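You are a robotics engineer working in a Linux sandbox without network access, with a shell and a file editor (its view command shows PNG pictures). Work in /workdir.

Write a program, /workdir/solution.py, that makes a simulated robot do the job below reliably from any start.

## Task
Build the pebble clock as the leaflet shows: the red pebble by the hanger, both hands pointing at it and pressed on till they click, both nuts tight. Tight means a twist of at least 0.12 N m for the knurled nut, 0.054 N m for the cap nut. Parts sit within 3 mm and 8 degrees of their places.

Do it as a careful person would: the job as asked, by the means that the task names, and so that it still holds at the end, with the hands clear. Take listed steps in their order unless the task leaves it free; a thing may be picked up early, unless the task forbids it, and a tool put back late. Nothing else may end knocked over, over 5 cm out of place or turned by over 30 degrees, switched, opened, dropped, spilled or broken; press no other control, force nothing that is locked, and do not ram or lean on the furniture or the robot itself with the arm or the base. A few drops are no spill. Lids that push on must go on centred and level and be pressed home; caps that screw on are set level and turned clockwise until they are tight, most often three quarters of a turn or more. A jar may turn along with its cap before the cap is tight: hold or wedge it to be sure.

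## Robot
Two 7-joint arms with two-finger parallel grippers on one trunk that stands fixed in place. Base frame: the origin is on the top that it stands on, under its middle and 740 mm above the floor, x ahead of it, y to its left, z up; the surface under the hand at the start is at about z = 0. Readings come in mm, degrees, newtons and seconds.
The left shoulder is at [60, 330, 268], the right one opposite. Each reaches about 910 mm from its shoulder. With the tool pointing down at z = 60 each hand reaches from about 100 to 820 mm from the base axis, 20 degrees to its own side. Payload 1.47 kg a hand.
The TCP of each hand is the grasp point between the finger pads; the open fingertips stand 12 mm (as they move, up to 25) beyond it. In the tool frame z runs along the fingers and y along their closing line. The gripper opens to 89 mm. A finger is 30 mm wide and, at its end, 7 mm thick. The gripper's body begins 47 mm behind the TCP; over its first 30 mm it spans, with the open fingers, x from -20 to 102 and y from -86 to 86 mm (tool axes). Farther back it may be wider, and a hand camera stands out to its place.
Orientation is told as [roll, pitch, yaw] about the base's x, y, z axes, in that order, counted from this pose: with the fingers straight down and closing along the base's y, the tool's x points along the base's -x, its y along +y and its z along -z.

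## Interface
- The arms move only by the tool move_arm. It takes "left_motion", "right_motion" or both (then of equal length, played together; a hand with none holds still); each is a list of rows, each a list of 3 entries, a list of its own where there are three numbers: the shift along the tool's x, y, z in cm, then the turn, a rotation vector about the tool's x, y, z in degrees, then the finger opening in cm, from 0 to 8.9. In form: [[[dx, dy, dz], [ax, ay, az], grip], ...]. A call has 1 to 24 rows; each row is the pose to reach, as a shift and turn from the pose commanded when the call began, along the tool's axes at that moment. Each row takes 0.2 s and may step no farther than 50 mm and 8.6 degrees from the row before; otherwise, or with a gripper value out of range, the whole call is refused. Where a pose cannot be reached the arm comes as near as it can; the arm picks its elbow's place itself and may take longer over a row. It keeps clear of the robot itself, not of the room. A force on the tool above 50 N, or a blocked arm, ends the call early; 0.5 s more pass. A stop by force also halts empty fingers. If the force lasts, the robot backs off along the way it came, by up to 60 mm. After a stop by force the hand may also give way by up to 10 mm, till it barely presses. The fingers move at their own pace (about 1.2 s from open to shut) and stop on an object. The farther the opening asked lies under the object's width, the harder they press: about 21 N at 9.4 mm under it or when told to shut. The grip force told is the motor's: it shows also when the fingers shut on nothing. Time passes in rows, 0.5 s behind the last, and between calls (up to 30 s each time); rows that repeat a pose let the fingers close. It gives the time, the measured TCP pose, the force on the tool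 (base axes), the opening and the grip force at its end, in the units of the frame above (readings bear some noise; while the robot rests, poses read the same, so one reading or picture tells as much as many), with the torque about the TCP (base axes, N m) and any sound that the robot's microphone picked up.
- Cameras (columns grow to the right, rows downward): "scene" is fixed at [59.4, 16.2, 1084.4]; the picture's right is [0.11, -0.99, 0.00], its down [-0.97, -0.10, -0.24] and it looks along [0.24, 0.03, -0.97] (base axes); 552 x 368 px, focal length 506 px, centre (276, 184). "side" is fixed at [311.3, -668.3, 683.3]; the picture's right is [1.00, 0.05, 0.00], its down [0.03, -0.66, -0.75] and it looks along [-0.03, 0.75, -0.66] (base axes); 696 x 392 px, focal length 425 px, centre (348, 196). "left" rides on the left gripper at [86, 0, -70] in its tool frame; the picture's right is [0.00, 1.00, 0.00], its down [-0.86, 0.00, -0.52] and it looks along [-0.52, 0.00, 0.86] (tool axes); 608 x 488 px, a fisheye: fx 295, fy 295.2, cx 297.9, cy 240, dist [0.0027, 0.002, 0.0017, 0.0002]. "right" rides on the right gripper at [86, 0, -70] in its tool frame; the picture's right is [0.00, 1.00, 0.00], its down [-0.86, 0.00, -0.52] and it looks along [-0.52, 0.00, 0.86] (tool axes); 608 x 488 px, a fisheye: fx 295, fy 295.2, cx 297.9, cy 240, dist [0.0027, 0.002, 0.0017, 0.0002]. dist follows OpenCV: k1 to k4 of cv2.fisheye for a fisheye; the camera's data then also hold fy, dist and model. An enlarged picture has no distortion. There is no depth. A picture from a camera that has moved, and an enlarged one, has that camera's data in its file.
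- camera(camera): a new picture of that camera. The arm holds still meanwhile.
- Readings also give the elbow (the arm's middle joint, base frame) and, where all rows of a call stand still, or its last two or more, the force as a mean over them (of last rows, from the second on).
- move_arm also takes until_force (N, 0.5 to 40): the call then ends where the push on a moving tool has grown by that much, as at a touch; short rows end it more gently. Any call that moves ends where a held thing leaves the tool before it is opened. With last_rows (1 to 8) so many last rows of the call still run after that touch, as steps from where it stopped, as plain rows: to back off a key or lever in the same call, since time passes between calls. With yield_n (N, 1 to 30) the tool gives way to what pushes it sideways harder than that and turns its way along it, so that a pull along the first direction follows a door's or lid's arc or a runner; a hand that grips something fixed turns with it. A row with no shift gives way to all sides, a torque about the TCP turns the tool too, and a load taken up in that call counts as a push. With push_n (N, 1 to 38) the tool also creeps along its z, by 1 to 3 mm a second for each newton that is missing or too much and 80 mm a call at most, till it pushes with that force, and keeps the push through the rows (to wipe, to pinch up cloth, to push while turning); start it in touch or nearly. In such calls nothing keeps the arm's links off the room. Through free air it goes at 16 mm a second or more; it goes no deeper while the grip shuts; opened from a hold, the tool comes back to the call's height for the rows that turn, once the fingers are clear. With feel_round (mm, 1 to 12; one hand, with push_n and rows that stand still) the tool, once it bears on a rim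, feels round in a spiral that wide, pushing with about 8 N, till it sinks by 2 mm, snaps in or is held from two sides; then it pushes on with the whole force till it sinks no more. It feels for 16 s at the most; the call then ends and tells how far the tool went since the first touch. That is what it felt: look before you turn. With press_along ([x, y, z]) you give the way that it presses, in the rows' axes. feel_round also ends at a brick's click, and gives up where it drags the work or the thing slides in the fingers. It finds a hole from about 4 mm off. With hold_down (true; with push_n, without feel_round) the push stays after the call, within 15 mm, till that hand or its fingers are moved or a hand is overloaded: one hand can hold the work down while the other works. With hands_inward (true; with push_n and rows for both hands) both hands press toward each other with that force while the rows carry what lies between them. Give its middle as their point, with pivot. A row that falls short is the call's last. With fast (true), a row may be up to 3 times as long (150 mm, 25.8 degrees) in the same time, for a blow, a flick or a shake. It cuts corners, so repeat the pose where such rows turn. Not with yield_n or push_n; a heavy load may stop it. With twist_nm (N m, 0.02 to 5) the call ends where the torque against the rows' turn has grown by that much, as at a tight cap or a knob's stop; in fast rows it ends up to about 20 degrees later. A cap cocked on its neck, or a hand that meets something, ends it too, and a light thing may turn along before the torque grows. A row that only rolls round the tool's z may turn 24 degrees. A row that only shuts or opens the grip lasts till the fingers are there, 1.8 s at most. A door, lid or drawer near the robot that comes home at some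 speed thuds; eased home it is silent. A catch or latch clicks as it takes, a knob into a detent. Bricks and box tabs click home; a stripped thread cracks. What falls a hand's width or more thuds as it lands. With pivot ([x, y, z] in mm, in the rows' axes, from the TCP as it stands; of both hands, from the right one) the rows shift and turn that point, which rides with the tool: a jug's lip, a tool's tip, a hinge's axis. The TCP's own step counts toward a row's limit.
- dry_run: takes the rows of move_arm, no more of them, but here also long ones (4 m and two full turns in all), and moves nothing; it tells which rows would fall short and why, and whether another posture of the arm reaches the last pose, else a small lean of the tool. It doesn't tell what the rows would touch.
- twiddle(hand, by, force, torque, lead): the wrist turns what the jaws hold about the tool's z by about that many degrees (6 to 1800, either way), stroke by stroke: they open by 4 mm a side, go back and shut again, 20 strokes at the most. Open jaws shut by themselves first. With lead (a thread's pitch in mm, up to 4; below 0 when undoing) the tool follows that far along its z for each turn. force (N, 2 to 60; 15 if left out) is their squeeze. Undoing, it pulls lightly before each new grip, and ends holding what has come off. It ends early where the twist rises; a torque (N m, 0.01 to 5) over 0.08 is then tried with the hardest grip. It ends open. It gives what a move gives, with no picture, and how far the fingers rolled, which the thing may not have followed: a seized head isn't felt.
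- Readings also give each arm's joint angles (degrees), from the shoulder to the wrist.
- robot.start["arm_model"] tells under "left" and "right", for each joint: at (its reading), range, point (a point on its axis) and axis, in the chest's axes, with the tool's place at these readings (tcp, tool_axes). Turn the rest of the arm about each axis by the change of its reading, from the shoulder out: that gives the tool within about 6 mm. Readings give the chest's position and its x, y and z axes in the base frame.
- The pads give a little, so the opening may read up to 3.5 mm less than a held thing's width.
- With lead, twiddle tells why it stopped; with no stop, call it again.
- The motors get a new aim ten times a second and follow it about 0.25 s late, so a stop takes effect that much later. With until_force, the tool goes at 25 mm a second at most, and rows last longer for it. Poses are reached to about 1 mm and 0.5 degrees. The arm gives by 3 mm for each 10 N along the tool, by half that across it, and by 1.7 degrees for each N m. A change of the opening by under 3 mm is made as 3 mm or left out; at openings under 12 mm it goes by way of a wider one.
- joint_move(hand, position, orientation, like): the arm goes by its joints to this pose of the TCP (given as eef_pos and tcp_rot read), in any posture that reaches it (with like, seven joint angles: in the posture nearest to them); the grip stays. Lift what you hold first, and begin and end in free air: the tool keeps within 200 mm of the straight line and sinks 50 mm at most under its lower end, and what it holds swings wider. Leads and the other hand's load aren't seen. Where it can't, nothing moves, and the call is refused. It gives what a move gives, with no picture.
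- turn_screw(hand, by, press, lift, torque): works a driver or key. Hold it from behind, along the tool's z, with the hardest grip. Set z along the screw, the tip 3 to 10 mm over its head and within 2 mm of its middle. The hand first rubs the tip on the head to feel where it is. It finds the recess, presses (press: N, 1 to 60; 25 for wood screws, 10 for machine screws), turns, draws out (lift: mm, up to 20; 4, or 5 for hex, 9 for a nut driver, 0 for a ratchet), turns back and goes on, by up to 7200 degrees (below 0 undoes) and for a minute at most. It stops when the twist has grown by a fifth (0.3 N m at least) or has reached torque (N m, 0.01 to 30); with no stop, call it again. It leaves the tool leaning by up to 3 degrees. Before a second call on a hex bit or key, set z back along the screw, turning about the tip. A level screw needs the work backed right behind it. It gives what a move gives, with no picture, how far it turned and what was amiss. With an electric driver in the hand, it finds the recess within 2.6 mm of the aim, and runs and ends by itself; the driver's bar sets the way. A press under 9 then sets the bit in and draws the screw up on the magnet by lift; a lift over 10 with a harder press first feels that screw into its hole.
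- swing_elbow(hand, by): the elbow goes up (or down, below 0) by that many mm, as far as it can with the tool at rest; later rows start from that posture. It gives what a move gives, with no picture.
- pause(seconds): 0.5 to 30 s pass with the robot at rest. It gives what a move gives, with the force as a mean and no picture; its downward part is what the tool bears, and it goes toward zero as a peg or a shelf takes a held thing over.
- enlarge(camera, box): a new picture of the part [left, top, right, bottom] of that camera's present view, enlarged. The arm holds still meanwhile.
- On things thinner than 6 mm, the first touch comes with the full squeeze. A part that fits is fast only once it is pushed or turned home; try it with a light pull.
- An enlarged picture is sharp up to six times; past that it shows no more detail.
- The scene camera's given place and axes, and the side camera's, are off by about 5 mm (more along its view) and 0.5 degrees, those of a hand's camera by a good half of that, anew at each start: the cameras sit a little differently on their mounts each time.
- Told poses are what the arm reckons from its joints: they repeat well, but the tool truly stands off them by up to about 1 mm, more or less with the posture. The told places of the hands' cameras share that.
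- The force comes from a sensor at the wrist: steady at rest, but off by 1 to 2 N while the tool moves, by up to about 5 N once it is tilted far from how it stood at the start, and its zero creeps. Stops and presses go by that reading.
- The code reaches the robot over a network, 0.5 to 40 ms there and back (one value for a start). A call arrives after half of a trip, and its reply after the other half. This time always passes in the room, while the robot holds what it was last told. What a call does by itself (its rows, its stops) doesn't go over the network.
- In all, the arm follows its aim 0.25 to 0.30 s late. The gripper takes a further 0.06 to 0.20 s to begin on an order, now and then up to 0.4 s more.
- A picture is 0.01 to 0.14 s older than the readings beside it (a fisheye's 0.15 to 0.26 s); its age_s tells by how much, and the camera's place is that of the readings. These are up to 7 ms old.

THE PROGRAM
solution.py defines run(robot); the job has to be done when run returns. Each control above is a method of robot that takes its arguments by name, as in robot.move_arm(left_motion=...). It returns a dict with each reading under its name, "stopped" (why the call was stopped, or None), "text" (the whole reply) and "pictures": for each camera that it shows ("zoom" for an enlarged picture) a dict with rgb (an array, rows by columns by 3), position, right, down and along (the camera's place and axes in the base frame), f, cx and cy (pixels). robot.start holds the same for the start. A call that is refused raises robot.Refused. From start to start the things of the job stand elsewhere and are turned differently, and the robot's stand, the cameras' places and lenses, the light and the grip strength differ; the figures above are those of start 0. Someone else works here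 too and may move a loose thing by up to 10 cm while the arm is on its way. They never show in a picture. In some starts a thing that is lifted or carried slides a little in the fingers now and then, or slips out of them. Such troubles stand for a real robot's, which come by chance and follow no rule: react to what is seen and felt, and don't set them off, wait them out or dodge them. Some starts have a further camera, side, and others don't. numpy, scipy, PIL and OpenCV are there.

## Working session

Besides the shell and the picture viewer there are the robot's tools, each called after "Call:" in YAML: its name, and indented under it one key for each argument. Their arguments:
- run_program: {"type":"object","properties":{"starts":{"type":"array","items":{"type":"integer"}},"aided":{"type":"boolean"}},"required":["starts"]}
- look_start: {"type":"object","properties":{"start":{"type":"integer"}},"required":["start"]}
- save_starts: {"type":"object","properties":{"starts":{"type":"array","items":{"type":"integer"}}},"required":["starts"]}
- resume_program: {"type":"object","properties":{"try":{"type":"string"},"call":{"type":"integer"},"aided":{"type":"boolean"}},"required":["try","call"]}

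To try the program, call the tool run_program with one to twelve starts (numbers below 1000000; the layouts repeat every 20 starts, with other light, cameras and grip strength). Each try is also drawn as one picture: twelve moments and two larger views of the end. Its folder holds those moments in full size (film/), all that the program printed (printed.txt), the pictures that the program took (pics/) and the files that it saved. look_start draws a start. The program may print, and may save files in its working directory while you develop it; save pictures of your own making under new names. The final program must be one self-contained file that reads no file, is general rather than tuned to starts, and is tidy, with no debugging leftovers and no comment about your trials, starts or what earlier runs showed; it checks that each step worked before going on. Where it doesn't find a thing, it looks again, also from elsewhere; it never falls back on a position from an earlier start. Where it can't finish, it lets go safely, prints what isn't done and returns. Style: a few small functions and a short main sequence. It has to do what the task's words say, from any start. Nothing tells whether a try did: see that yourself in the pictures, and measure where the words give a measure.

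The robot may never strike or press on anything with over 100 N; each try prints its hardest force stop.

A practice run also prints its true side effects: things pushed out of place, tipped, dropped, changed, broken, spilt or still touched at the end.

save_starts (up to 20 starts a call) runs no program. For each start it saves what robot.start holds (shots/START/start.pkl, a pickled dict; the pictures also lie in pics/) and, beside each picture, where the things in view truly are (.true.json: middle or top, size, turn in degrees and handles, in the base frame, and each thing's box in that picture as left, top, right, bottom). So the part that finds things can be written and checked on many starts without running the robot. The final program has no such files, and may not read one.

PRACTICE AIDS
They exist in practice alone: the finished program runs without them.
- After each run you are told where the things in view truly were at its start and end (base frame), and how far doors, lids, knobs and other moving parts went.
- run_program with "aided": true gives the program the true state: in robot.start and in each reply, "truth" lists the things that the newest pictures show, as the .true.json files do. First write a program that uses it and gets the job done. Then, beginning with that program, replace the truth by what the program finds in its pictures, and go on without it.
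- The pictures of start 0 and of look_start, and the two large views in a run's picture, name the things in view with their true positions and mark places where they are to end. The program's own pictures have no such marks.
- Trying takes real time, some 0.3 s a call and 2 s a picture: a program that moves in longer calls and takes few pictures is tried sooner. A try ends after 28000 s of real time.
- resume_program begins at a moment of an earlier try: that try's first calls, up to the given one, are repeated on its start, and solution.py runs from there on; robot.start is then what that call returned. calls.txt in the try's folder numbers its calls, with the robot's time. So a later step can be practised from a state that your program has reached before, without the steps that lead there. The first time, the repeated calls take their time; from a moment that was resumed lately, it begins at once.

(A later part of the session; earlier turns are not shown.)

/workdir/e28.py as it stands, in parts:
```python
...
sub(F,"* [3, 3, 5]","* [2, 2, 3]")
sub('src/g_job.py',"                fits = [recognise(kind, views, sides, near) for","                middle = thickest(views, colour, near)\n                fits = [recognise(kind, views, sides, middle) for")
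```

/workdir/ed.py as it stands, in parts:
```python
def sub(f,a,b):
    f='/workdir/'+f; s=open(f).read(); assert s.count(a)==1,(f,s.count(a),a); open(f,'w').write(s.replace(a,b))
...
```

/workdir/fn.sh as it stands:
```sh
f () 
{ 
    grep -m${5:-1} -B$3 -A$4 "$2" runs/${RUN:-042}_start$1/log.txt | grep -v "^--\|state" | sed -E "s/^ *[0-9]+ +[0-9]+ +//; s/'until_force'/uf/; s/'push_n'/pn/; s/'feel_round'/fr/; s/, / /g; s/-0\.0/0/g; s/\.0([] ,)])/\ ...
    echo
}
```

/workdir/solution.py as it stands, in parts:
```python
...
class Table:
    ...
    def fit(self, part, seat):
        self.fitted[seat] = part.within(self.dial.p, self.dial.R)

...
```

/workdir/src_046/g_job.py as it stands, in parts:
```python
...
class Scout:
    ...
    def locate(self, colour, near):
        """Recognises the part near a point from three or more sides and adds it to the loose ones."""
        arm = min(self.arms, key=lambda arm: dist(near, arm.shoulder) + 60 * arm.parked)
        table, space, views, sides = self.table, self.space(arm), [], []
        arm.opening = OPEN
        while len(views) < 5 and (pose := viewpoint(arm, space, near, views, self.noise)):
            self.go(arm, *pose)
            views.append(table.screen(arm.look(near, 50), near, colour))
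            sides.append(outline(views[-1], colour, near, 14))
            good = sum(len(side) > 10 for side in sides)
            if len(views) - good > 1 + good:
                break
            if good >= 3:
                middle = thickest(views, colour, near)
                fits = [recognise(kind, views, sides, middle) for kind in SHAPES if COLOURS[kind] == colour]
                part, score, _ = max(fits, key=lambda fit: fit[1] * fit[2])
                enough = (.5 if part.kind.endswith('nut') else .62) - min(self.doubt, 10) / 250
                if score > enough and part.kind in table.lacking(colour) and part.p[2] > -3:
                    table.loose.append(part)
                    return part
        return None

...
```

```bash
cd /workdir && . ./fn.sh; RUN=046 W=190 f 74 'PLAN hour' 0 42; RUN=046 W=190 f 70 'out of reach' 28 8;  RUN=046 W=190 f 79 'dial has moved' 14 4
```

```text
PLAN hour h [242.7 -176.3 12.8] t0 h89 l yaw -113 lean 0 roll 0 off 12.5 depth 3.2 w 14.9 hold 2.5 -> [0 0] [327 3 69] yaw -104 tip 0 t0 short 0 cost [31] 4.2s
inspect #695 hour h [242.7 -176.3 12.8] t0 h89 n 128 sc 0.72 fill 0.93 OK ('d' [0.3 0.3 -0.1] [0 0 0]) | true d[0.3 -0.6 -0.3] t0 y-1.0
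#699 l 3 {uf: 4} [237.7 -187.5 34.8] [0 0 -114] F [-0.4 -1.2 -0.6] g24.4/0 [z13 t0 y-1]
#700 l 1 {} [237.7 -187.5 34.8] [0 0 -114] F [-0.5 -1 -0.4] g13.9/23 [z13 t0 y-1]
#701 l 3 {uf: 6} [237.8 -187.5 100.8] [0 0 -114] F [-0.2 -0.9 -0.5] g13.9/23 [z79 t0 y-1]
dial [330 13.3 0] 98.3 ('true' [329 15.6] 98)
inspect #706 hour h [330.2 15.4 78.4] t0 h98 n 66 sc 0.77 fill 0.97 OK ('d' [0.2 0.4 0] [0 2 0]) | true d[0.5 -1.2 0.9] t0 y9.0
#711 l 9 {uf: 2} [331.3 0.4 93.7] [0 -2 -104] F [-0.7 -0.6 0.1] g13.9/24 [z71 t2 y8] STOP7 touch
gauge [0 0 0]
#713 l 2 {uf: 4} [327.4 2.1 96.5] [0 -2 -104] F [-0.3 -0.9 -0.5] g13.9/23 [z73 t2 y9]
#718 l 22 {uf: 2.5} [326.8 2.2 79.5] [0 -2 -104] F [-0.3 -0.9 -0.2] g13.9/22 [z57 t2 y9] STOP17 touch
#719 l 5 {pn: 4} [326.8 2.1 79.5] [0 -2 -104] F [-1.7 1 4.4] g13.9/23 [z57 t2 y9]
#720 l 9 {uf: 2.5} [326.7 2.3 79.5] [0 -2 -104] F [-0.4 -0.3 0.3] g13.9/23 [z57 t2 y9] STOP3 touch
#721 l 5 {pn: 8 fr: 2.5} [326.2 3.5 71.2] [0 -2 -104] F [-0.4 -0.2 1] g13.9/23 [z49 t2 y9] the left : [-0.4 1.1 -8.6] STOP5 it sank and bears again or is held from two sides
#722 l 2 {uf: 2.5} [326.4 3.4 71.1] [0 -2 -104] F [-0.3 -0.1 2.1] g13.9/23 [z49 t2 y9]
#723 l 3 {'twist_nm': 0.25} [326.5 3.4 71.1] [0 -2 -104] F [-0.1 0 2] g13.9/23 [z49 t2 y9]
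#724 l 1 {} [326.3 3.2 70] [0 -2 -104] F [-0.3 -0.8 -0.5] g24.1/0 [z48 t6 y12]
inspect #726 hour h [330 13.3 48.5] t0 h98 n 16 sc 0.75 fill 0.95 OK ('d' [-0.5 0.6 -1.7] [-1 -1 2]) | true d[0.9 -2 -1.5] t6 y12.0
#727 l 2 {uf: 4} [326.2 3.2 70.7] [0 -2 -104] F [-0.2 -0.6 -0.7] g24.1/0 [z48 t6 y12]
#728 l 1 {} [326.2 3.2 70.7] [0 -2 -104] F [-0.4 -0.7 -0.3] g13.9/25 [z49 t2 y10]
#729 l 5 {pn: 12} [326.6 2.7 69.8] [0 -2 -104] F [-4.3 4.4 11.3] g13.9/24 [z48 t0 y10]
#730 l 5 {pn: 16} [326.4 2.6 68.9] [0 -2 -103] F [-5.6 5.4 15.4] g13.9/24 [z48 t1 y10]
#731 l 5 {pn: 20} [326.5 2.3 68.3] [0 -2 -103] F [-5.3 6 19.1] g13.9/25 [z49 t1 y10]
#732 l 5 {pn: 1} [326.4 2.5 68.6] [0 -2 -104] F [-0.1 -0.5 2.2] g13.9/24 [z49 t1 y10]
#733 l 1 {} [326.4 2.3 67.3] [0 -2 -104] F [0.1 -0.5 -0.6] g24.1/0 [z48 t6 y11]
dial [330 13.1 0] 98.2 ('true' [329 15.6] 98)
inspect #736 hour h [330 13.1 47.5] t0 h98 n 15 sc 0.77 fill 0.95 OK ('d' [-0.4 0.4 -0.6] [-1 -1 1]) | true d[1 -2.3 -1.4] t6 y11.0
dial [329.9 14.5 0] 98.2 ('true' [329 15.6] 98)
#745 l 6 {uf: 2.5} [330.4 14.5 78.9] [0 0 0] F [-0.1 -0.6 -0.3] g9.9/0 [z49 t1 y14] STOP4 touch
#746 l 5 {pn: 14} [331.3 13.1 77.6] [0 0 0] F [-1.9 1.2 11.4] g8.9/1 [z47 t0 y13] heard: snap
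#747 l 5 {pn: 1} [330.5 14.3 77.6] [0 0 0] F [1 -1.4 1.5] g8.2/0 [z47 t0 y13]
dial [330 14.8 0] 98.1 ('true' [329 15.6] 98)
inspect #751 hour h [330 14.8 47.5] t1 h99 n 99 sc 0.84 fill 0.98 OK ('d' [0.1 0.4 -0.2] [-1 0 3]) | true d[0.9 -0.7 -1.1] t0 y13.0
FITTED hour h [330.1 15.3 47.3] t2 h102 14
PLAN minute [265.2 -407.4 5.3] t0 h-83 r yaw -106 lean -20 roll 0 off 12.5 depth 2 w 14.9 hold 2 -> [0 0] [331 19 83] yaw 76 tip 20 t0 short 0 cost [64.3] 8.0s
inspect #757 minute [265.2 -407.4 5.3] t0 h-83 n 120 sc 0.72 fill 0.95 OK ('d' [-0.3 -1.4 0] [0 0 1]) | true d[-0.1 -2 0.3] t0 y-173.0
#760 r 3 {uf: 4} [263.7 -412.7 31.4] [0 -20 -106] F [0.3 0.1 -0.2] g24.4/0 [z5 t0 y-173]
#761 r 1 {} [263.7 -412.7 31.3] [0 -20 -106] F [0.3 0.3 -0.2] g13.9/23 [z5 t0 y-174]
#762 r 3 {uf: 6} [263.5 -412.2 104.6] [0 -20 -106] F [0.5 0.4 -0.4] g13.9/23 [z78 t0 y-174]
dial [330.5 16.6 0] 98.3 ('true' [329 15.6] 98)
inspect #767 minute [329.3 13.6 81.6] t0 h99 n 14 sc 0.85 fill 1.00 OK ('d' [-0.4 -0.3 0] [0 0 0]) | true d[1 3 -0.6] t2 y8.0

locate dark [318 311 29] 3 l [('bla' 0.61 0.47) ('gre' 0.77 0.82) ('hou' 0 0.46)] -> grey p [319.1 309.7 29.2] t0 h-136 | true d[-0.9 -0.3 0.4] t0 y-136 27s
locate dark [375 310 29] 3 l [('bla' 0.54 0.42) ('gre' 0.77 0.79) ('hou' 0 0.43)] -> grey p [375.1 309.6 29.1] t0 h-177 | true d[-0.9 -0.4 0.3] t0 y-177 26s
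locate dark [375 366 29] 5 l [('bla' 0.52 0.41) ('gre' 0.75 0.78) ('hou' 0 0.35)] -> None  48s
PLAN knurle [296.4 -224.1 18.4] t0 h132 l yaw 82 lean 0 roll 0 off 0 depth 2 w 20.1 hold 2 -> [0 0] [281 48 61] yaw 82 tip 0 t0 short 0 cost [31.4] 10.2s
route l [398 327 154] [296 -224 99] [[376 310 154] [300 -103 99]]
inspect #279 knurle [296.4 -224.1 18.4] t0 h132 n 73 sc 0.79 fill 0.92 OK ('d' [1.1 0.1 0.1] [0 0 -1]) | true d[-0.6 0.1 0.4] t0 y86.0
#284 l 3 {uf: 4} [297.8 -223 41.2] [0 0 82] F [-0.2 -0.1 0.2] g29.2/0 [z18 t0 y86]
#285 l 1 {} [297.3 -224.1 41.1] [0 0 82] F [-0.1 -0.3 0.4] g20.8/28 [z18 t1 y86]
#286 l 3 {uf: 6} [296.8 -223.4 100.7] [0 0 82] F [-0.2 0.2 -0.4] g20.8/27 [z78 t1 y86]
dial [281.2 48.5 0] 357.5 ('true' [281.5 48.5] -2)
inspect #291 knurle [280.6 47.1 78.4] t0 h130 n 33 sc 0.75 fill 0.98 OK ('d' [-0.7 0.3 0] [0 2 0]) | true d[-0.6 -0.1 0.4] t1 y86.0
#296 l 8 {uf: 2} [274.3 50 93.9] [0 0 82] F [0 0.3 0.4] g20.8/27 [z71 t1 y86] STOP6 touch
gauge [-0.1 -0.5 0.6]
#298 l 2 {uf: 4} [280.9 49.2 96.6] [0 0 82] F [-0.3 0.1 -0.1] g20.8/27 [z73 t1 y86]
#303 l 22 {uf: 2.5} [280.7 48 70.9] [0 0 82] F [0 -0.1 -0.1] g20.8/28 [z48 t1 y86]
#304 l 9 {uf: 2.5} [280.9 48.2 68.9] [0 0 82] F [0.2 -0.1 -0.5] g20.8/28 [z46 t0 y84] STOP3 touch
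#305 l 5 {pn: 4} [280.9 48.2 68.9] [0 0 82] F [-0.6 1.4 2.8] g20.8/27 [z46 t0 y84]
#306 l 0 {'by': 540} [280.9 48.4 66.6] [0 0 82] F [0.1 0.1 -0.1] g32.0/0 [z44 t0 y-96] fingers rolled: 540 strokes: 5
#311 l 0 {'by': 540} [280.9 48.2 61] [0 1 82] F [-0.5 0.3 0] g31.6/0 [z42 t0 y84] fingers rolled: 540 strokes: 5
#313 l 0 {'by': 540} [280.6 49 61.1] [-1 0 81] F [-0.2 0 -0.1] g32.0/0 [z40 t0 y-96] fingers rolled: 540 strokes: 5
#317 l 0 {'by': 540} [280.7 48.3 60.6] [-1 0 81] F [-0.1 -0.2 0] g32.0/0 [z38 t0 y100] fingers rolled: 540 strokes: 5
#322 l 0 {'by': 540} [281.1 49.2 62.6] [0 0 67] F [0.3 0 -0.3] g30.8/0 [z38 t0 y89] fingers rolled: 11 strokes: 2 stopped: the twist at the wrist rose to the torque asked for
dial [280.8 48.4 0] 357.4 ('true' [281.5 48.5] -2)
inspect #326 knurle [280.8 48.4 38] t0 h0 n 63 sc 0.80 fill 0.93 OK ('d' [-0.6 0.2 0.8] [0 0 -1]) | true d[-0.8 -0.4 0.8] t0 y89.0
FITTED knurle [280.2 48.6 38.8] t0 h-1 1
PLAN none grey p [537.5 -123.3 21.5] t164 h19 [inf inf inf inf]
Looking again: a part is out of reach
strays 8 loose 13 fitted 1
locate dark [288 515 9] 5 l [('bla' 0 0.05) ('gre' 0 0.05) ('hou' 0 0.12)] -> None  42s
route l [162 538 114] [284 538 114] [[199 468 114] [290 468 114]]
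locate dark [223 605 9] 5 l [('bla' 0 0.06) ('gre' 0 0.06) ('hou' 0 0.12)] -> None  40s
locate dark [376 366 29] 3 l [('bla' 0.53 0.44) ('gre' 0.72 0.76) ('hou' 0 0.41)] -> grey p [375.1 365.6 29] t0 h176 | true d[-0.9 -0.4 0.2] t0 y177 20s
locate dark [476 -257 9] 3 r [('bla' 0.87 0.69) ('gre' 0.6 0.41) ('hou' 0 0.33)] -> black  [476.8 -257 11.1] t67 h-33 | true d[-2 -0.5 0.2] t66 y-130 18s
PLAN black  [476.8 -257 11.1] t67 h-33 r yaw -33 lean 10 roll 0 off 7 depth 6.3 w 25.3 hold 1.9 -> [0 -68] [282 -30 62] yaw -243 tip 57 t0 short 3.3 cost [65.3] 4.2s

#474 l 0 {'by': 540} [318 120.5 65.9] [0 0 114] F [-0.4 -0.1 0] g31.6/0 [z44 t0 y-43] fingers rolled: 540 strokes: 5
#479 l 0 {'by': 540} [318.3 119.9 61] [0 0 114] F [-0.7 -0.1 0.2] g29.6/0 [z42 t0 y137] fingers rolled: 540 strokes: 5
#484 l 0 {'by': 540} [317.8 120.4 60.8] [0 0 114] F [-0.8 0 -0.1] g29.6/0 [z40 t0 y-44] fingers rolled: 540 strokes: 5
#487 l 0 {'by': 540} [318.6 120.1 60.7] [0 -1 114] F [-0.8 -0.3 -0.1] g29.6/0 [z38 t0 y137] fingers rolled: 540 strokes: 5
#492 l 0 {'by': 540} [318.1 120.2 62.4] [0 0 101] F [-0.8 -0.4 -0.6] g29.6/0 [z38 t0 y125] fingers rolled: 1 strokes: 2 stopped: the twist at the wrist rose to the torque asked for
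dial [318.3 121.2 0] 263.5 ('true' [317.8 120.4] 263)
inspect #496 knurle [318.3 121.2 38] t0 h0 n 63 sc 0.77 fill 0.93 OK ('d' [0 -0.2 1.1] [0 0 6]) | true d[0.3 0 1.1] t0 y125.0
FITTED knurle [318.3 121 39.1] t0 h6 1
PLAN red pe [294.7 -154.3 19.6] t64 h146 l yaw -199 lean 10 roll 0 off 10.7 depth 4.3 w 27.2 hold 2.7 -> [68 0] [312 43 68] yaw -238 tip 55 t0 short 4.7 cost [61.5] 5.9s
inspect #500 red pe [294.7 -154.3 19.6] t64 h146 n 67 sc 0.90 fill 0.98 OK ('d' [-0.2 0.6 -0.1] [0 0 0]) | true d[-0.2 0 0.6] t64 y62.0
#505 l 3 {uf: 4} [280.8 -148.4 37.8] [0 10 161] F [-0.6 -0.5 -0.6] g35.6/0 
#506 l 1 {} [280.9 -148.5 37.7] [0 10 161] F [-0.7 -0.4 -0.6] g26.8/24 
#507 l 3 {uf: 6} [280.9 -147.8 103.6] [0 10 161] F [-0.4 -0.6 -0.8] g26.8/24 
Looking again: the dial has moved
#512 l 1 {uf: 4} [295.7 31.5 149.7] [-22 -52 140] F [-2.3 -1.1 -1.9] g26.8/24 
route l [296 32 150] [495 394 108] [[303 146 150] [402 327 108]]
#516 l 2 {uf: 3} [494.9 393.3 34.1] [0 0 160] F [-0.8 -0.4 -0.2] g26.8/24 
#517 l 1 {} [494.8 393.6 34] [0 0 160] F [-0.9 -0.5 0.1] g36.4/0 
```

```bash
cd /workdir && . ./fn.sh; grep -n "537.5" runs/046_start70/log.txt | cut -c1-220; ls runs/046_start70 | head -50; grep -c "locate.*None" runs/046_start*/log.txt; grep -h "locate.*true none" runs/04[56]_start*/log.txt | cut -c1-200
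```

```text
19: 405   282 locate dark [530.0, -136.0, 9.0] 4 r [('bla', 0.54, 0.1), ('gre', 0.63, 0.09), ('hou', 0.0, 0.24)] -> grey p [537.5, -123.3, 21.5] t164 h19 | true none 47s
52: 882   648 PLAN none grey p [537.5, -123.3, 21.5] t164 h19 [inf, inf, inf, inf]
0086_survey.jpg
0101_loc.jpg
0101_loc.pk
0112_loc.jpg
0121_loc.jpg
0130_loc.jpg
0139_loc.jpg
0148_loc.jpg
0157_loc.jpg
0166_loc.jpg
0166_loc.pk
0178_loc.jpg
0178_loc.pk
0194_loc.jpg
0194_loc.pk
0206_loc.jpg
0215_loc.jpg
0224_loc.jpg
0233_loc.jpg
0242_loc.jpg
0251_loc.jpg
0260_loc.jpg
0275.state
0275_loc.jpg
0275_loc.pk
0279_ins.jpg
0291_ins.jpg
0326.state
0326_ins.jpg
0353_survey.jpg
0371_loc.jpg
0371_loc.pk
0387_loc.jpg
0387_loc.pk
0396_loc.jpg
0407.state
0407_loc.jpg
0407_loc.pk
0411_ins.jpg
0422_ins.jpg
0438.state
0438_ins.jpg
0441_ins.jpg
0449_ins.jpg
0461.state
0461_ins.jpg
0464_ins.jpg
0473_ins.jpg
0487.state
0487_ins.jpg
runs/046_start60/log.txt:3
runs/046_start61/log.txt:1
runs/046_start63/log.txt:2
runs/046_start65/log.txt:2
runs/046_start69/log.txt:3
runs/046_start70/log.txt:5
runs/046_start72/log.txt:4
runs/046_start74/log.txt:1
runs/046_start76/log.txt:4
runs/046_start77/log.txt:7
runs/046_start79/log.txt:14
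runs/046_start99/log.txt:3
 534   411 locate brass [271.0, -204.0, 17.0] 3 r [('knu', 0.0, 0.33), ('cap', 0.76, 0.75)] -> cap nu [271.0, -202.9, 18.9] t0 h145 | true none 14s
 371   287 locate brass [286.0, -253.0, 17.0] 3 r [('knu', 0.0, 0.32), ('cap', 0.71, 0.65)] -> cap nu [285.9, -253.9, 18.5] t0 h143 | true none 17s
 406   285 locate brass [240.0, -195.0, 17.0] 3 r [('knu', 0.46, 0.37), ('cap', 0.67, 0.59)] -> cap nu [240.5, -194.7, 12.8] t0 h-56 | true none 19s
1782  1695 locate brass [239.0, -199.0, 17.0] 3 r [('knu', 0.5, 0.37), ('cap', 0.71, 0.66)] -> cap nu [239.3, -198.0, 12.4] t0 h-169 | true none 12s
1817  1745 locate brass [520.0, -330.0, 6.0] 3 r [('knu', 0.0, 0.34), ('cap', 0.7, 0.72)] -> cap nu [520.1, -328.9, 4.4] t0 h104 | true none 10s
 384   297 locate brass [247.0, -249.0, 17.0] 3 r [('knu', 0.49, 0.35), ('cap', 0.74, 0.74)] -> cap nu [248.6, -248.4, 12.6] t0 h-121 | true none 25s
2282  2453 locate brass [535.0, -390.0, 5.0] 3 r [('knu', 0.0, 0.33), ('cap', 0.79, 0.8)] -> cap nu [535.5, -389.6, 4.5] t0 h63 | true none 9s
 431   327 locate brass [278.0, -245.0, 17.0] 3 r [('knu', 0.0, 0.32), ('cap', 0.72, 0.68)] -> cap nu [278.3, -243.7, 12.6] t0 h77 | true none 18s
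1403  1280 locate brass [520.0, -240.0, 6.0] 3 r [('knu', 0.0, 0.35), ('cap', 0.8, 0.78)] -> cap nu [519.6, -239.4, 4.5] t0 h137 | true none 12s
 494   350 locate brass [266.0, -275.0, 17.0] 3 r [('knu', 0.0, 0.31), ('cap', 0.72, 0.71)] -> cap nu [266.9, -274.2, 12.6] t0 h-109 | true none 16s
 494   347 locate brass [213.0, -302.0, 17.0] 3 r [('knu', 0.0, 0.29), ('cap', 0.67, 0.61)] -> cap nu [212.8, -301.8, 13.2] t0 h-173 | true none 21s
1644  1535 locate brass [475.0, -315.0, 6.0] 3 r [('knu', 0.0, 0.33), ('cap', 0.73, 0.7)] -> cap nu [475.2, -315.6, 4.7] t0 h164 | true none 12s
 373   280 locate brass [269.0, -256.0, 17.0] 3 r [('knu', 0.0, 0.33), ('cap', 0.75, 0.68)] -> cap nu [270.1, -256.2, 18.5] t0 h-21 | true none 17s
 460   338 locate brass [270.0, -249.0, 17.0] 3 r [('knu', 0.0, 0.33), ('cap', 0.76, 0.74)] -> cap nu [269.7, -248.6, 12.3] t0 h-44 | true none 21s
 401   302 locate brass [305.0, -283.0, 17.0] 3 r [('knu', 0.0, 0.34), ('cap', 0.72, 0.71)] -> cap nu [304.7, -282.3, 12.6] t0 h133 | true none 19s
1322  1218 locate brass [550.0, -345.0, 5.0] 3 r [('knu', 0.0, 0.38), ('cap', 0.78, 0.84)] -> cap nu [550.9, -346.2, 4.6] t0 h-166 | true none 11s
 363   273 locate brass [273.0, -203.0, 17.0] 3 r [('knu', 0.0, 0.32), ('cap', 0.69, 0.68)] -> cap nu [272.1, -202.7, 18.1] t0 h-45 | true none 18s
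 261   225 locate brass [272.0, -204.0, 17.0] 3 r [('knu', 0.0, 0.35), ('cap', 0.69, 0.75)] -> cap nu [271.3, -203.7, 18.7] t0 h-81 | true none 22s
 531   340 locate brass [286.0, -253.0, 17.0] 3 r [('knu', 0.0, 0.32), ('cap', 0.69, 0.65)] -> cap nu [285.7, -253.4, 18.3] t0 h105 | true none 23s
 485   295 locate brass [237.0, -196.0, 17.0] 3 r [('knu', 0.52, 0.34), ('cap', 0.72, 0.66)] -> cap nu [238.0, -195.0, 12.7] t0 h136 | true none 23s
1087   824 locate brass [236.0, -200.0, 17.0] 3 r [('knu', 0.53, 0.35), ('cap', 0.78, 0.76)] -> cap nu [237.5, -199.2, 12.8] t0 h-36 | true none 16s
1837  1491 locate brass [520.0, -329.0, 5.0] 3 r [('knu', 0.0, 0.31), ('cap', 0.82, 0.76)] -> cap nu [519.5, -330.1, 4.6] t0 h-140 | true none 13s
 529   337 locate brass [277.0, -276.0, 17.0] 3 r [('knu', 0.48, 0.31), ('cap', 0.72, 0.74)] -> cap nu [276.6, -277.0, 18.1] t0 h-171 | true none 25s
 441   286 locate brass [306.0, -243.0, 17.0] 3 r [('knu', 0.43, 0.31), ('cap', 0.77, 0.76)] -> cap nu [306.4, -242.6, 12.4] t0 h-112 | true none 24s
1670  1373 locate brass [521.0, -315.0, 5.0] 3 r [('knu', 0.0, 0.36), ('cap', 0.81, 0.79)] -> cap nu [520.1, -314.6, 4.6] t0 h-16 | true none 22s
 558   324 locate brass [290.0, -258.0, 17.0] 3 r [('knu', 0.0, 0.31), ('cap', 0.7, 0.67)] -> cap nu [288.8, -260.4, 18.6] t0 h5 | true none 21s
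 245   191 locate brass [285.0, -265.0, 17.0] 3 r [('knu', 0.48, 0.34), ('cap', 0.7, 0.64)] -> cap nu [285.2, -263.4, 12.6] t0 h-170 | true none 20s
 405   282 locate dark [530.0, -136.0, 9.0] 4 r [('bla', 0.54, 0.1), ('gre', 0.63, 0.09), ('hou', 0.0, 0.24)] -> grey p [537.5, -123.3, 21.5] t164 h19 | true none 47s
1800  1491 locate brass [520.0, -300.0, 5.0] 3 r [('knu', 0.48, 0.32), ('cap', 0.83, 0.8)] -> cap nu [520.0, -300.8, 4.5] t0 h160 | true none 14s
 647   392 locate brass [288.0, -261.0, 17.0] 3 r [('knu', 0.0, 0.33), ('cap', 0.72, 0.69)] -> cap nu [289.6, -261.0, 18.8] t0 h133 | true none 17s
 429   281 locate brass [267.0, -265.0, 17.0] 3 r [('knu', 0.0, 0.28), ('cap', 0.68, 0.56)] -> cap nu [267.4, -264.2, 12.9] t0 h-96 | true none 21s
1779  1440 locate brass [231.0, -182.0, 17.0] 3 r [('knu', 0.0, 0.29), ('cap', 0.65, 0.62)] -> cap nu [232.2, -182.6, 12.4] t0 h-6 | true none 12s
 643   395 locate brass [294.0, -276.0, 17.0] 3 r [('knu', 0.0, 0.34), ('cap', 0.68, 0.74)] -> cap nu [294.2, -277.1, 18.6] t0 h-117 | true none 18s
 343   236 locate brass [279.0, -278.0, 17.0] 3 r [('knu', 0.0, 0.34), ('cap', 0.72, 0.69)] -> cap nu [278.9, -277.9, 12.7] t0 h-96 | true none 23s
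 292   220 locate brass [272.0, -205.0, 17.0] 3 r [('knu', 0.0, 0.36), ('cap', 0.71, 0.71)] -> cap nu [271.2, -203.3, 18.5] t0 h-71 | true none 20s
 591   366 locate brass [270.0, -205.0, 17.0] 3 r [('knu', 0.0, 0.33), ('cap', 0.77, 0.72)] -> cap nu [270.1, -204.2, 18.8] t0 h58 | true none 21s
```

```bash
cd /workdir && cat > /tmp/a.py <<'E'
import re,glob,ast
rows=[]
for f in glob.glob('runs/04[2-6]_start*/log.txt'):
    for l in open(f):
        m=re.search(r"locate (\w+) \[.*?\] (\d) \w (\[.*?\]) -> (.*)",l)
        if m and not m[4].startswith('None'):
            sc=ast.literal_eval(m[3]); k=[s for s in sc if s[0]==m[4][:3]]
            if k: rows.append((k[-1][2],k[-1][1],f[5:16],m[2],m[4][:110]))
rows.sort()
for r in rows[:14]: print(r)
print(len(rows))
E
python3 /tmp/a.py; grep -h "locate.*None" runs/046_start79/log.txt runs/046_start77/log.txt | cut -c1-170
```

```text
(0.09, 0.63, '046_start70', '4', 'grey p [537.5, -123.3, 21.5] t164 h19 | true none 47s')
(0.22, 0.77, '046_start79', '3', 'grey p [376.0, 416.4, 29.5] t0 h177 | true d[0.0, 0.4, 0.6] t0 y177.0 16s')
(0.23, 0.77, '042_start0/', '5', 'grey p [392.2, 146.1, -22.8] t47 h-121 | true none 18s')
(0.23, 0.81, '046_start65', '4', 'black  [492.6, -237.4, 11.4] t120 h-126 | true d[-0.9, 0.1, -0.2] t119 y-3.0 50s')
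(0.27, 0.73, '045_start51', '4', 'hour h [254.5, -126.9, 7.4] t26 h-171 | true d[0.6, -0.2, 0.1] t27 y104.0 23s')
(0.27, 0.74, '044_start29', '3', 'hour h [237.2, -139.6, 13.2] t14 h71 | true d[0.9, -0.4, -0.5] t15 y-17.0 12s')
(0.28, 0.85, '042_start5/', '3', 'black  [492.7, -238.6, 11.0] t119 h-126 | true d[-0.8, -1.1, -0.6] t119 y-3.0 11s')
(0.28, 0.88, '044_start25', '4', 'black  [492.7, -238.8, 11.2] t118 h-127 | true d[-0.8, -1.3, -0.4] t119 y-3.0 29s')
(0.29, 0.76, '045_start39', '4', 'hour h [176.8, -93.7, 7.5] t26 h-28 | true d[0.3, 0.7, 0.7] t25 y-114.0 18s')
(0.29, 0.8, '042_start8/', '3', 'hour h [266.1, -131.3, 12.8] t20 h135 | true d[1.4, 0.2, 0.4] t20 y42.0 15s')
(0.3, 0.8, '046_start74', '3', 'black  [446.3, -268.1, 19.1] t0 h-90 | true d[0.3, -1.1, 0.2] t0 y-90.0 29s')
(0.33, 0.73, '044_start31', '3', 'hour h [254.5, -125.5, 7.4] t31 h-168 | true d[0.8, 1.4, 0.4] t30 y108.0 14s')
(0.33, 0.77, '044_start29', '3', 'hour h [236.8, -139.8, 13.9] t14 h71 | true d[0.6, -0.6, 0.3] t15 y-17.0 18s')
(0.34, 0.75, '045_start51', '3', 'hour h [253.6, -125.6, 4.9] t0 h-175 | true d[0.3, -0.8, -0.1] t0 y95.0 12s')
869
 151   132 locate dark [238.0, 101.0, 43.0] 5 l [] -> None  24s
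 159   139 locate dark [221.0, 78.0, 43.0] 2 l [] -> None  7s
 168   145 locate dark [262.0, 31.0, 43.0] 2 l [] -> None  9s
 188   162 locate dark [267.0, -1.0, 9.0] 5 l [] -> None  20s
 354   255 locate dark [420.0, -166.0, 9.0] 2 r [] -> None  11s
 445   307 locate dark [532.0, -135.0, 9.0] 5 r [('bla', 0.0, 0.09), ('gre', 0.0, 0.09), ('hou', 0.0, 0.25)] -> None  61s
 474   332 locate dark [294.0, -272.0, 9.0] 5 r [] -> None  28s
 538   361 locate dark [273.0, -273.0, 9.0] 5 r [('bla', 0.0, 0.08), ('gre', 0.0, 0.08), ('hou', 0.0, 0.3)] -> None  64s
 594   403 locate dark [238.0, 208.0, 43.0] 4 l [] -> None  28s
 615   420 locate dark [271.0, 241.0, 9.0] 4 l [] -> None  21s
 633   438 locate dark [315.0, 237.0, 9.0] 4 l [] -> None  18s
 667   466 locate dark [312.0, 265.0, 9.0] 5 l [('bla', 0.0, 0.12), ('gre', 0.0, 0.12), ('hou', 0.0, 0.31)] -> None  33s
 779   566 locate dark [348.0, 454.0, 9.0] 5 l [('bla', 0.0, 0.16), ('gre', 0.0, 0.13), ('hou', 0.0, 0.28)] -> None  32s
 857   626 locate dark [412.0, 367.0, 9.0] 5 l [('bla', 0.0, 0.1), ('gre', 0.0, 0.1), ('hou', 0.0, 0.27)] -> None  47s
 132   117 locate dark [192.0, 82.0, 43.0] 2 l [] -> None  10s
 139   123 locate dark [282.0, 132.0, 43.0] 2 l [] -> None  7s
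 148   130 locate dark [327.0, 127.0, 43.0] 2 l [] -> None  9s
 210   152 locate dark [335.0, 81.0, 43.0] 5 l [('bla', 0.0, 0.16), ('gre', 0.0, 0.18), ('hou', 0.0, 0.46)] -> None  62s
 222   161 locate dark [372.0, 104.0, 43.0] 2 l [] -> None  12s
 231   168 locate dark [370.0, 14.0, 43.0] 2 l [] -> None  8s
 245   182 locate dark [351.0, -49.0, 43.0] 2 r [] -> None  14s
```

View /workdir/runs/046_start70/0101_loc.jpg

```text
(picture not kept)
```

```bash
cd /workdir && cat > e30.py <<'E'
from ed import sub
sub('src/g_job.py',"""                part, score, _ = max(fits, key=lambda fit: fit[1] * fit[2])
""","""                part, score, likeness = max(fits, key=lambda fit: fit[1] * fit[2])
""")
sub('src/g_job.py',"if score > enough and part.kind in","if score > enough and likeness > .15 and part.kind in")
E
cat ed.py; python3 e30.py && grep -n "likeness" src/g_job.py; ./mk.sh && python3 -m pyflakes solution.py; awk 'length>125' solution.py | wc -l; grep -n "open(\|print(" solution.py
```

```text
def sub(f,a,b):
    f='/workdir/'+f; s=open(f).read(); assert s.count(a)==1,(f,s.count(a),a); open(f,'w').write(s.replace(a,b))
def cut(f,a,b,new):
    f='/workdir/'+f; s=open(f).read(); assert s.count(a)==1,(f,s.count(a),a); i=s.index(a); j=s.index(b,i) if b else len(s); open(f,'w').write(s[:i]+new+s[j:])
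130:                part, score, likeness = max(fits, key=lambda fit: fit[1] * fit[2])
132:                if score > enough and likeness > .15 and part.kind in table.lacking(colour) and part.p[2] > -3:
1629 solution.py
3
1608:                print('While clearing the hands:', trouble)
1610:        print('Not done: ' + ', '.join(undone) if undone else 'The clock is built.')
1625:            print('Looking again:', trouble)
python3.13: No module named pyflakes
```

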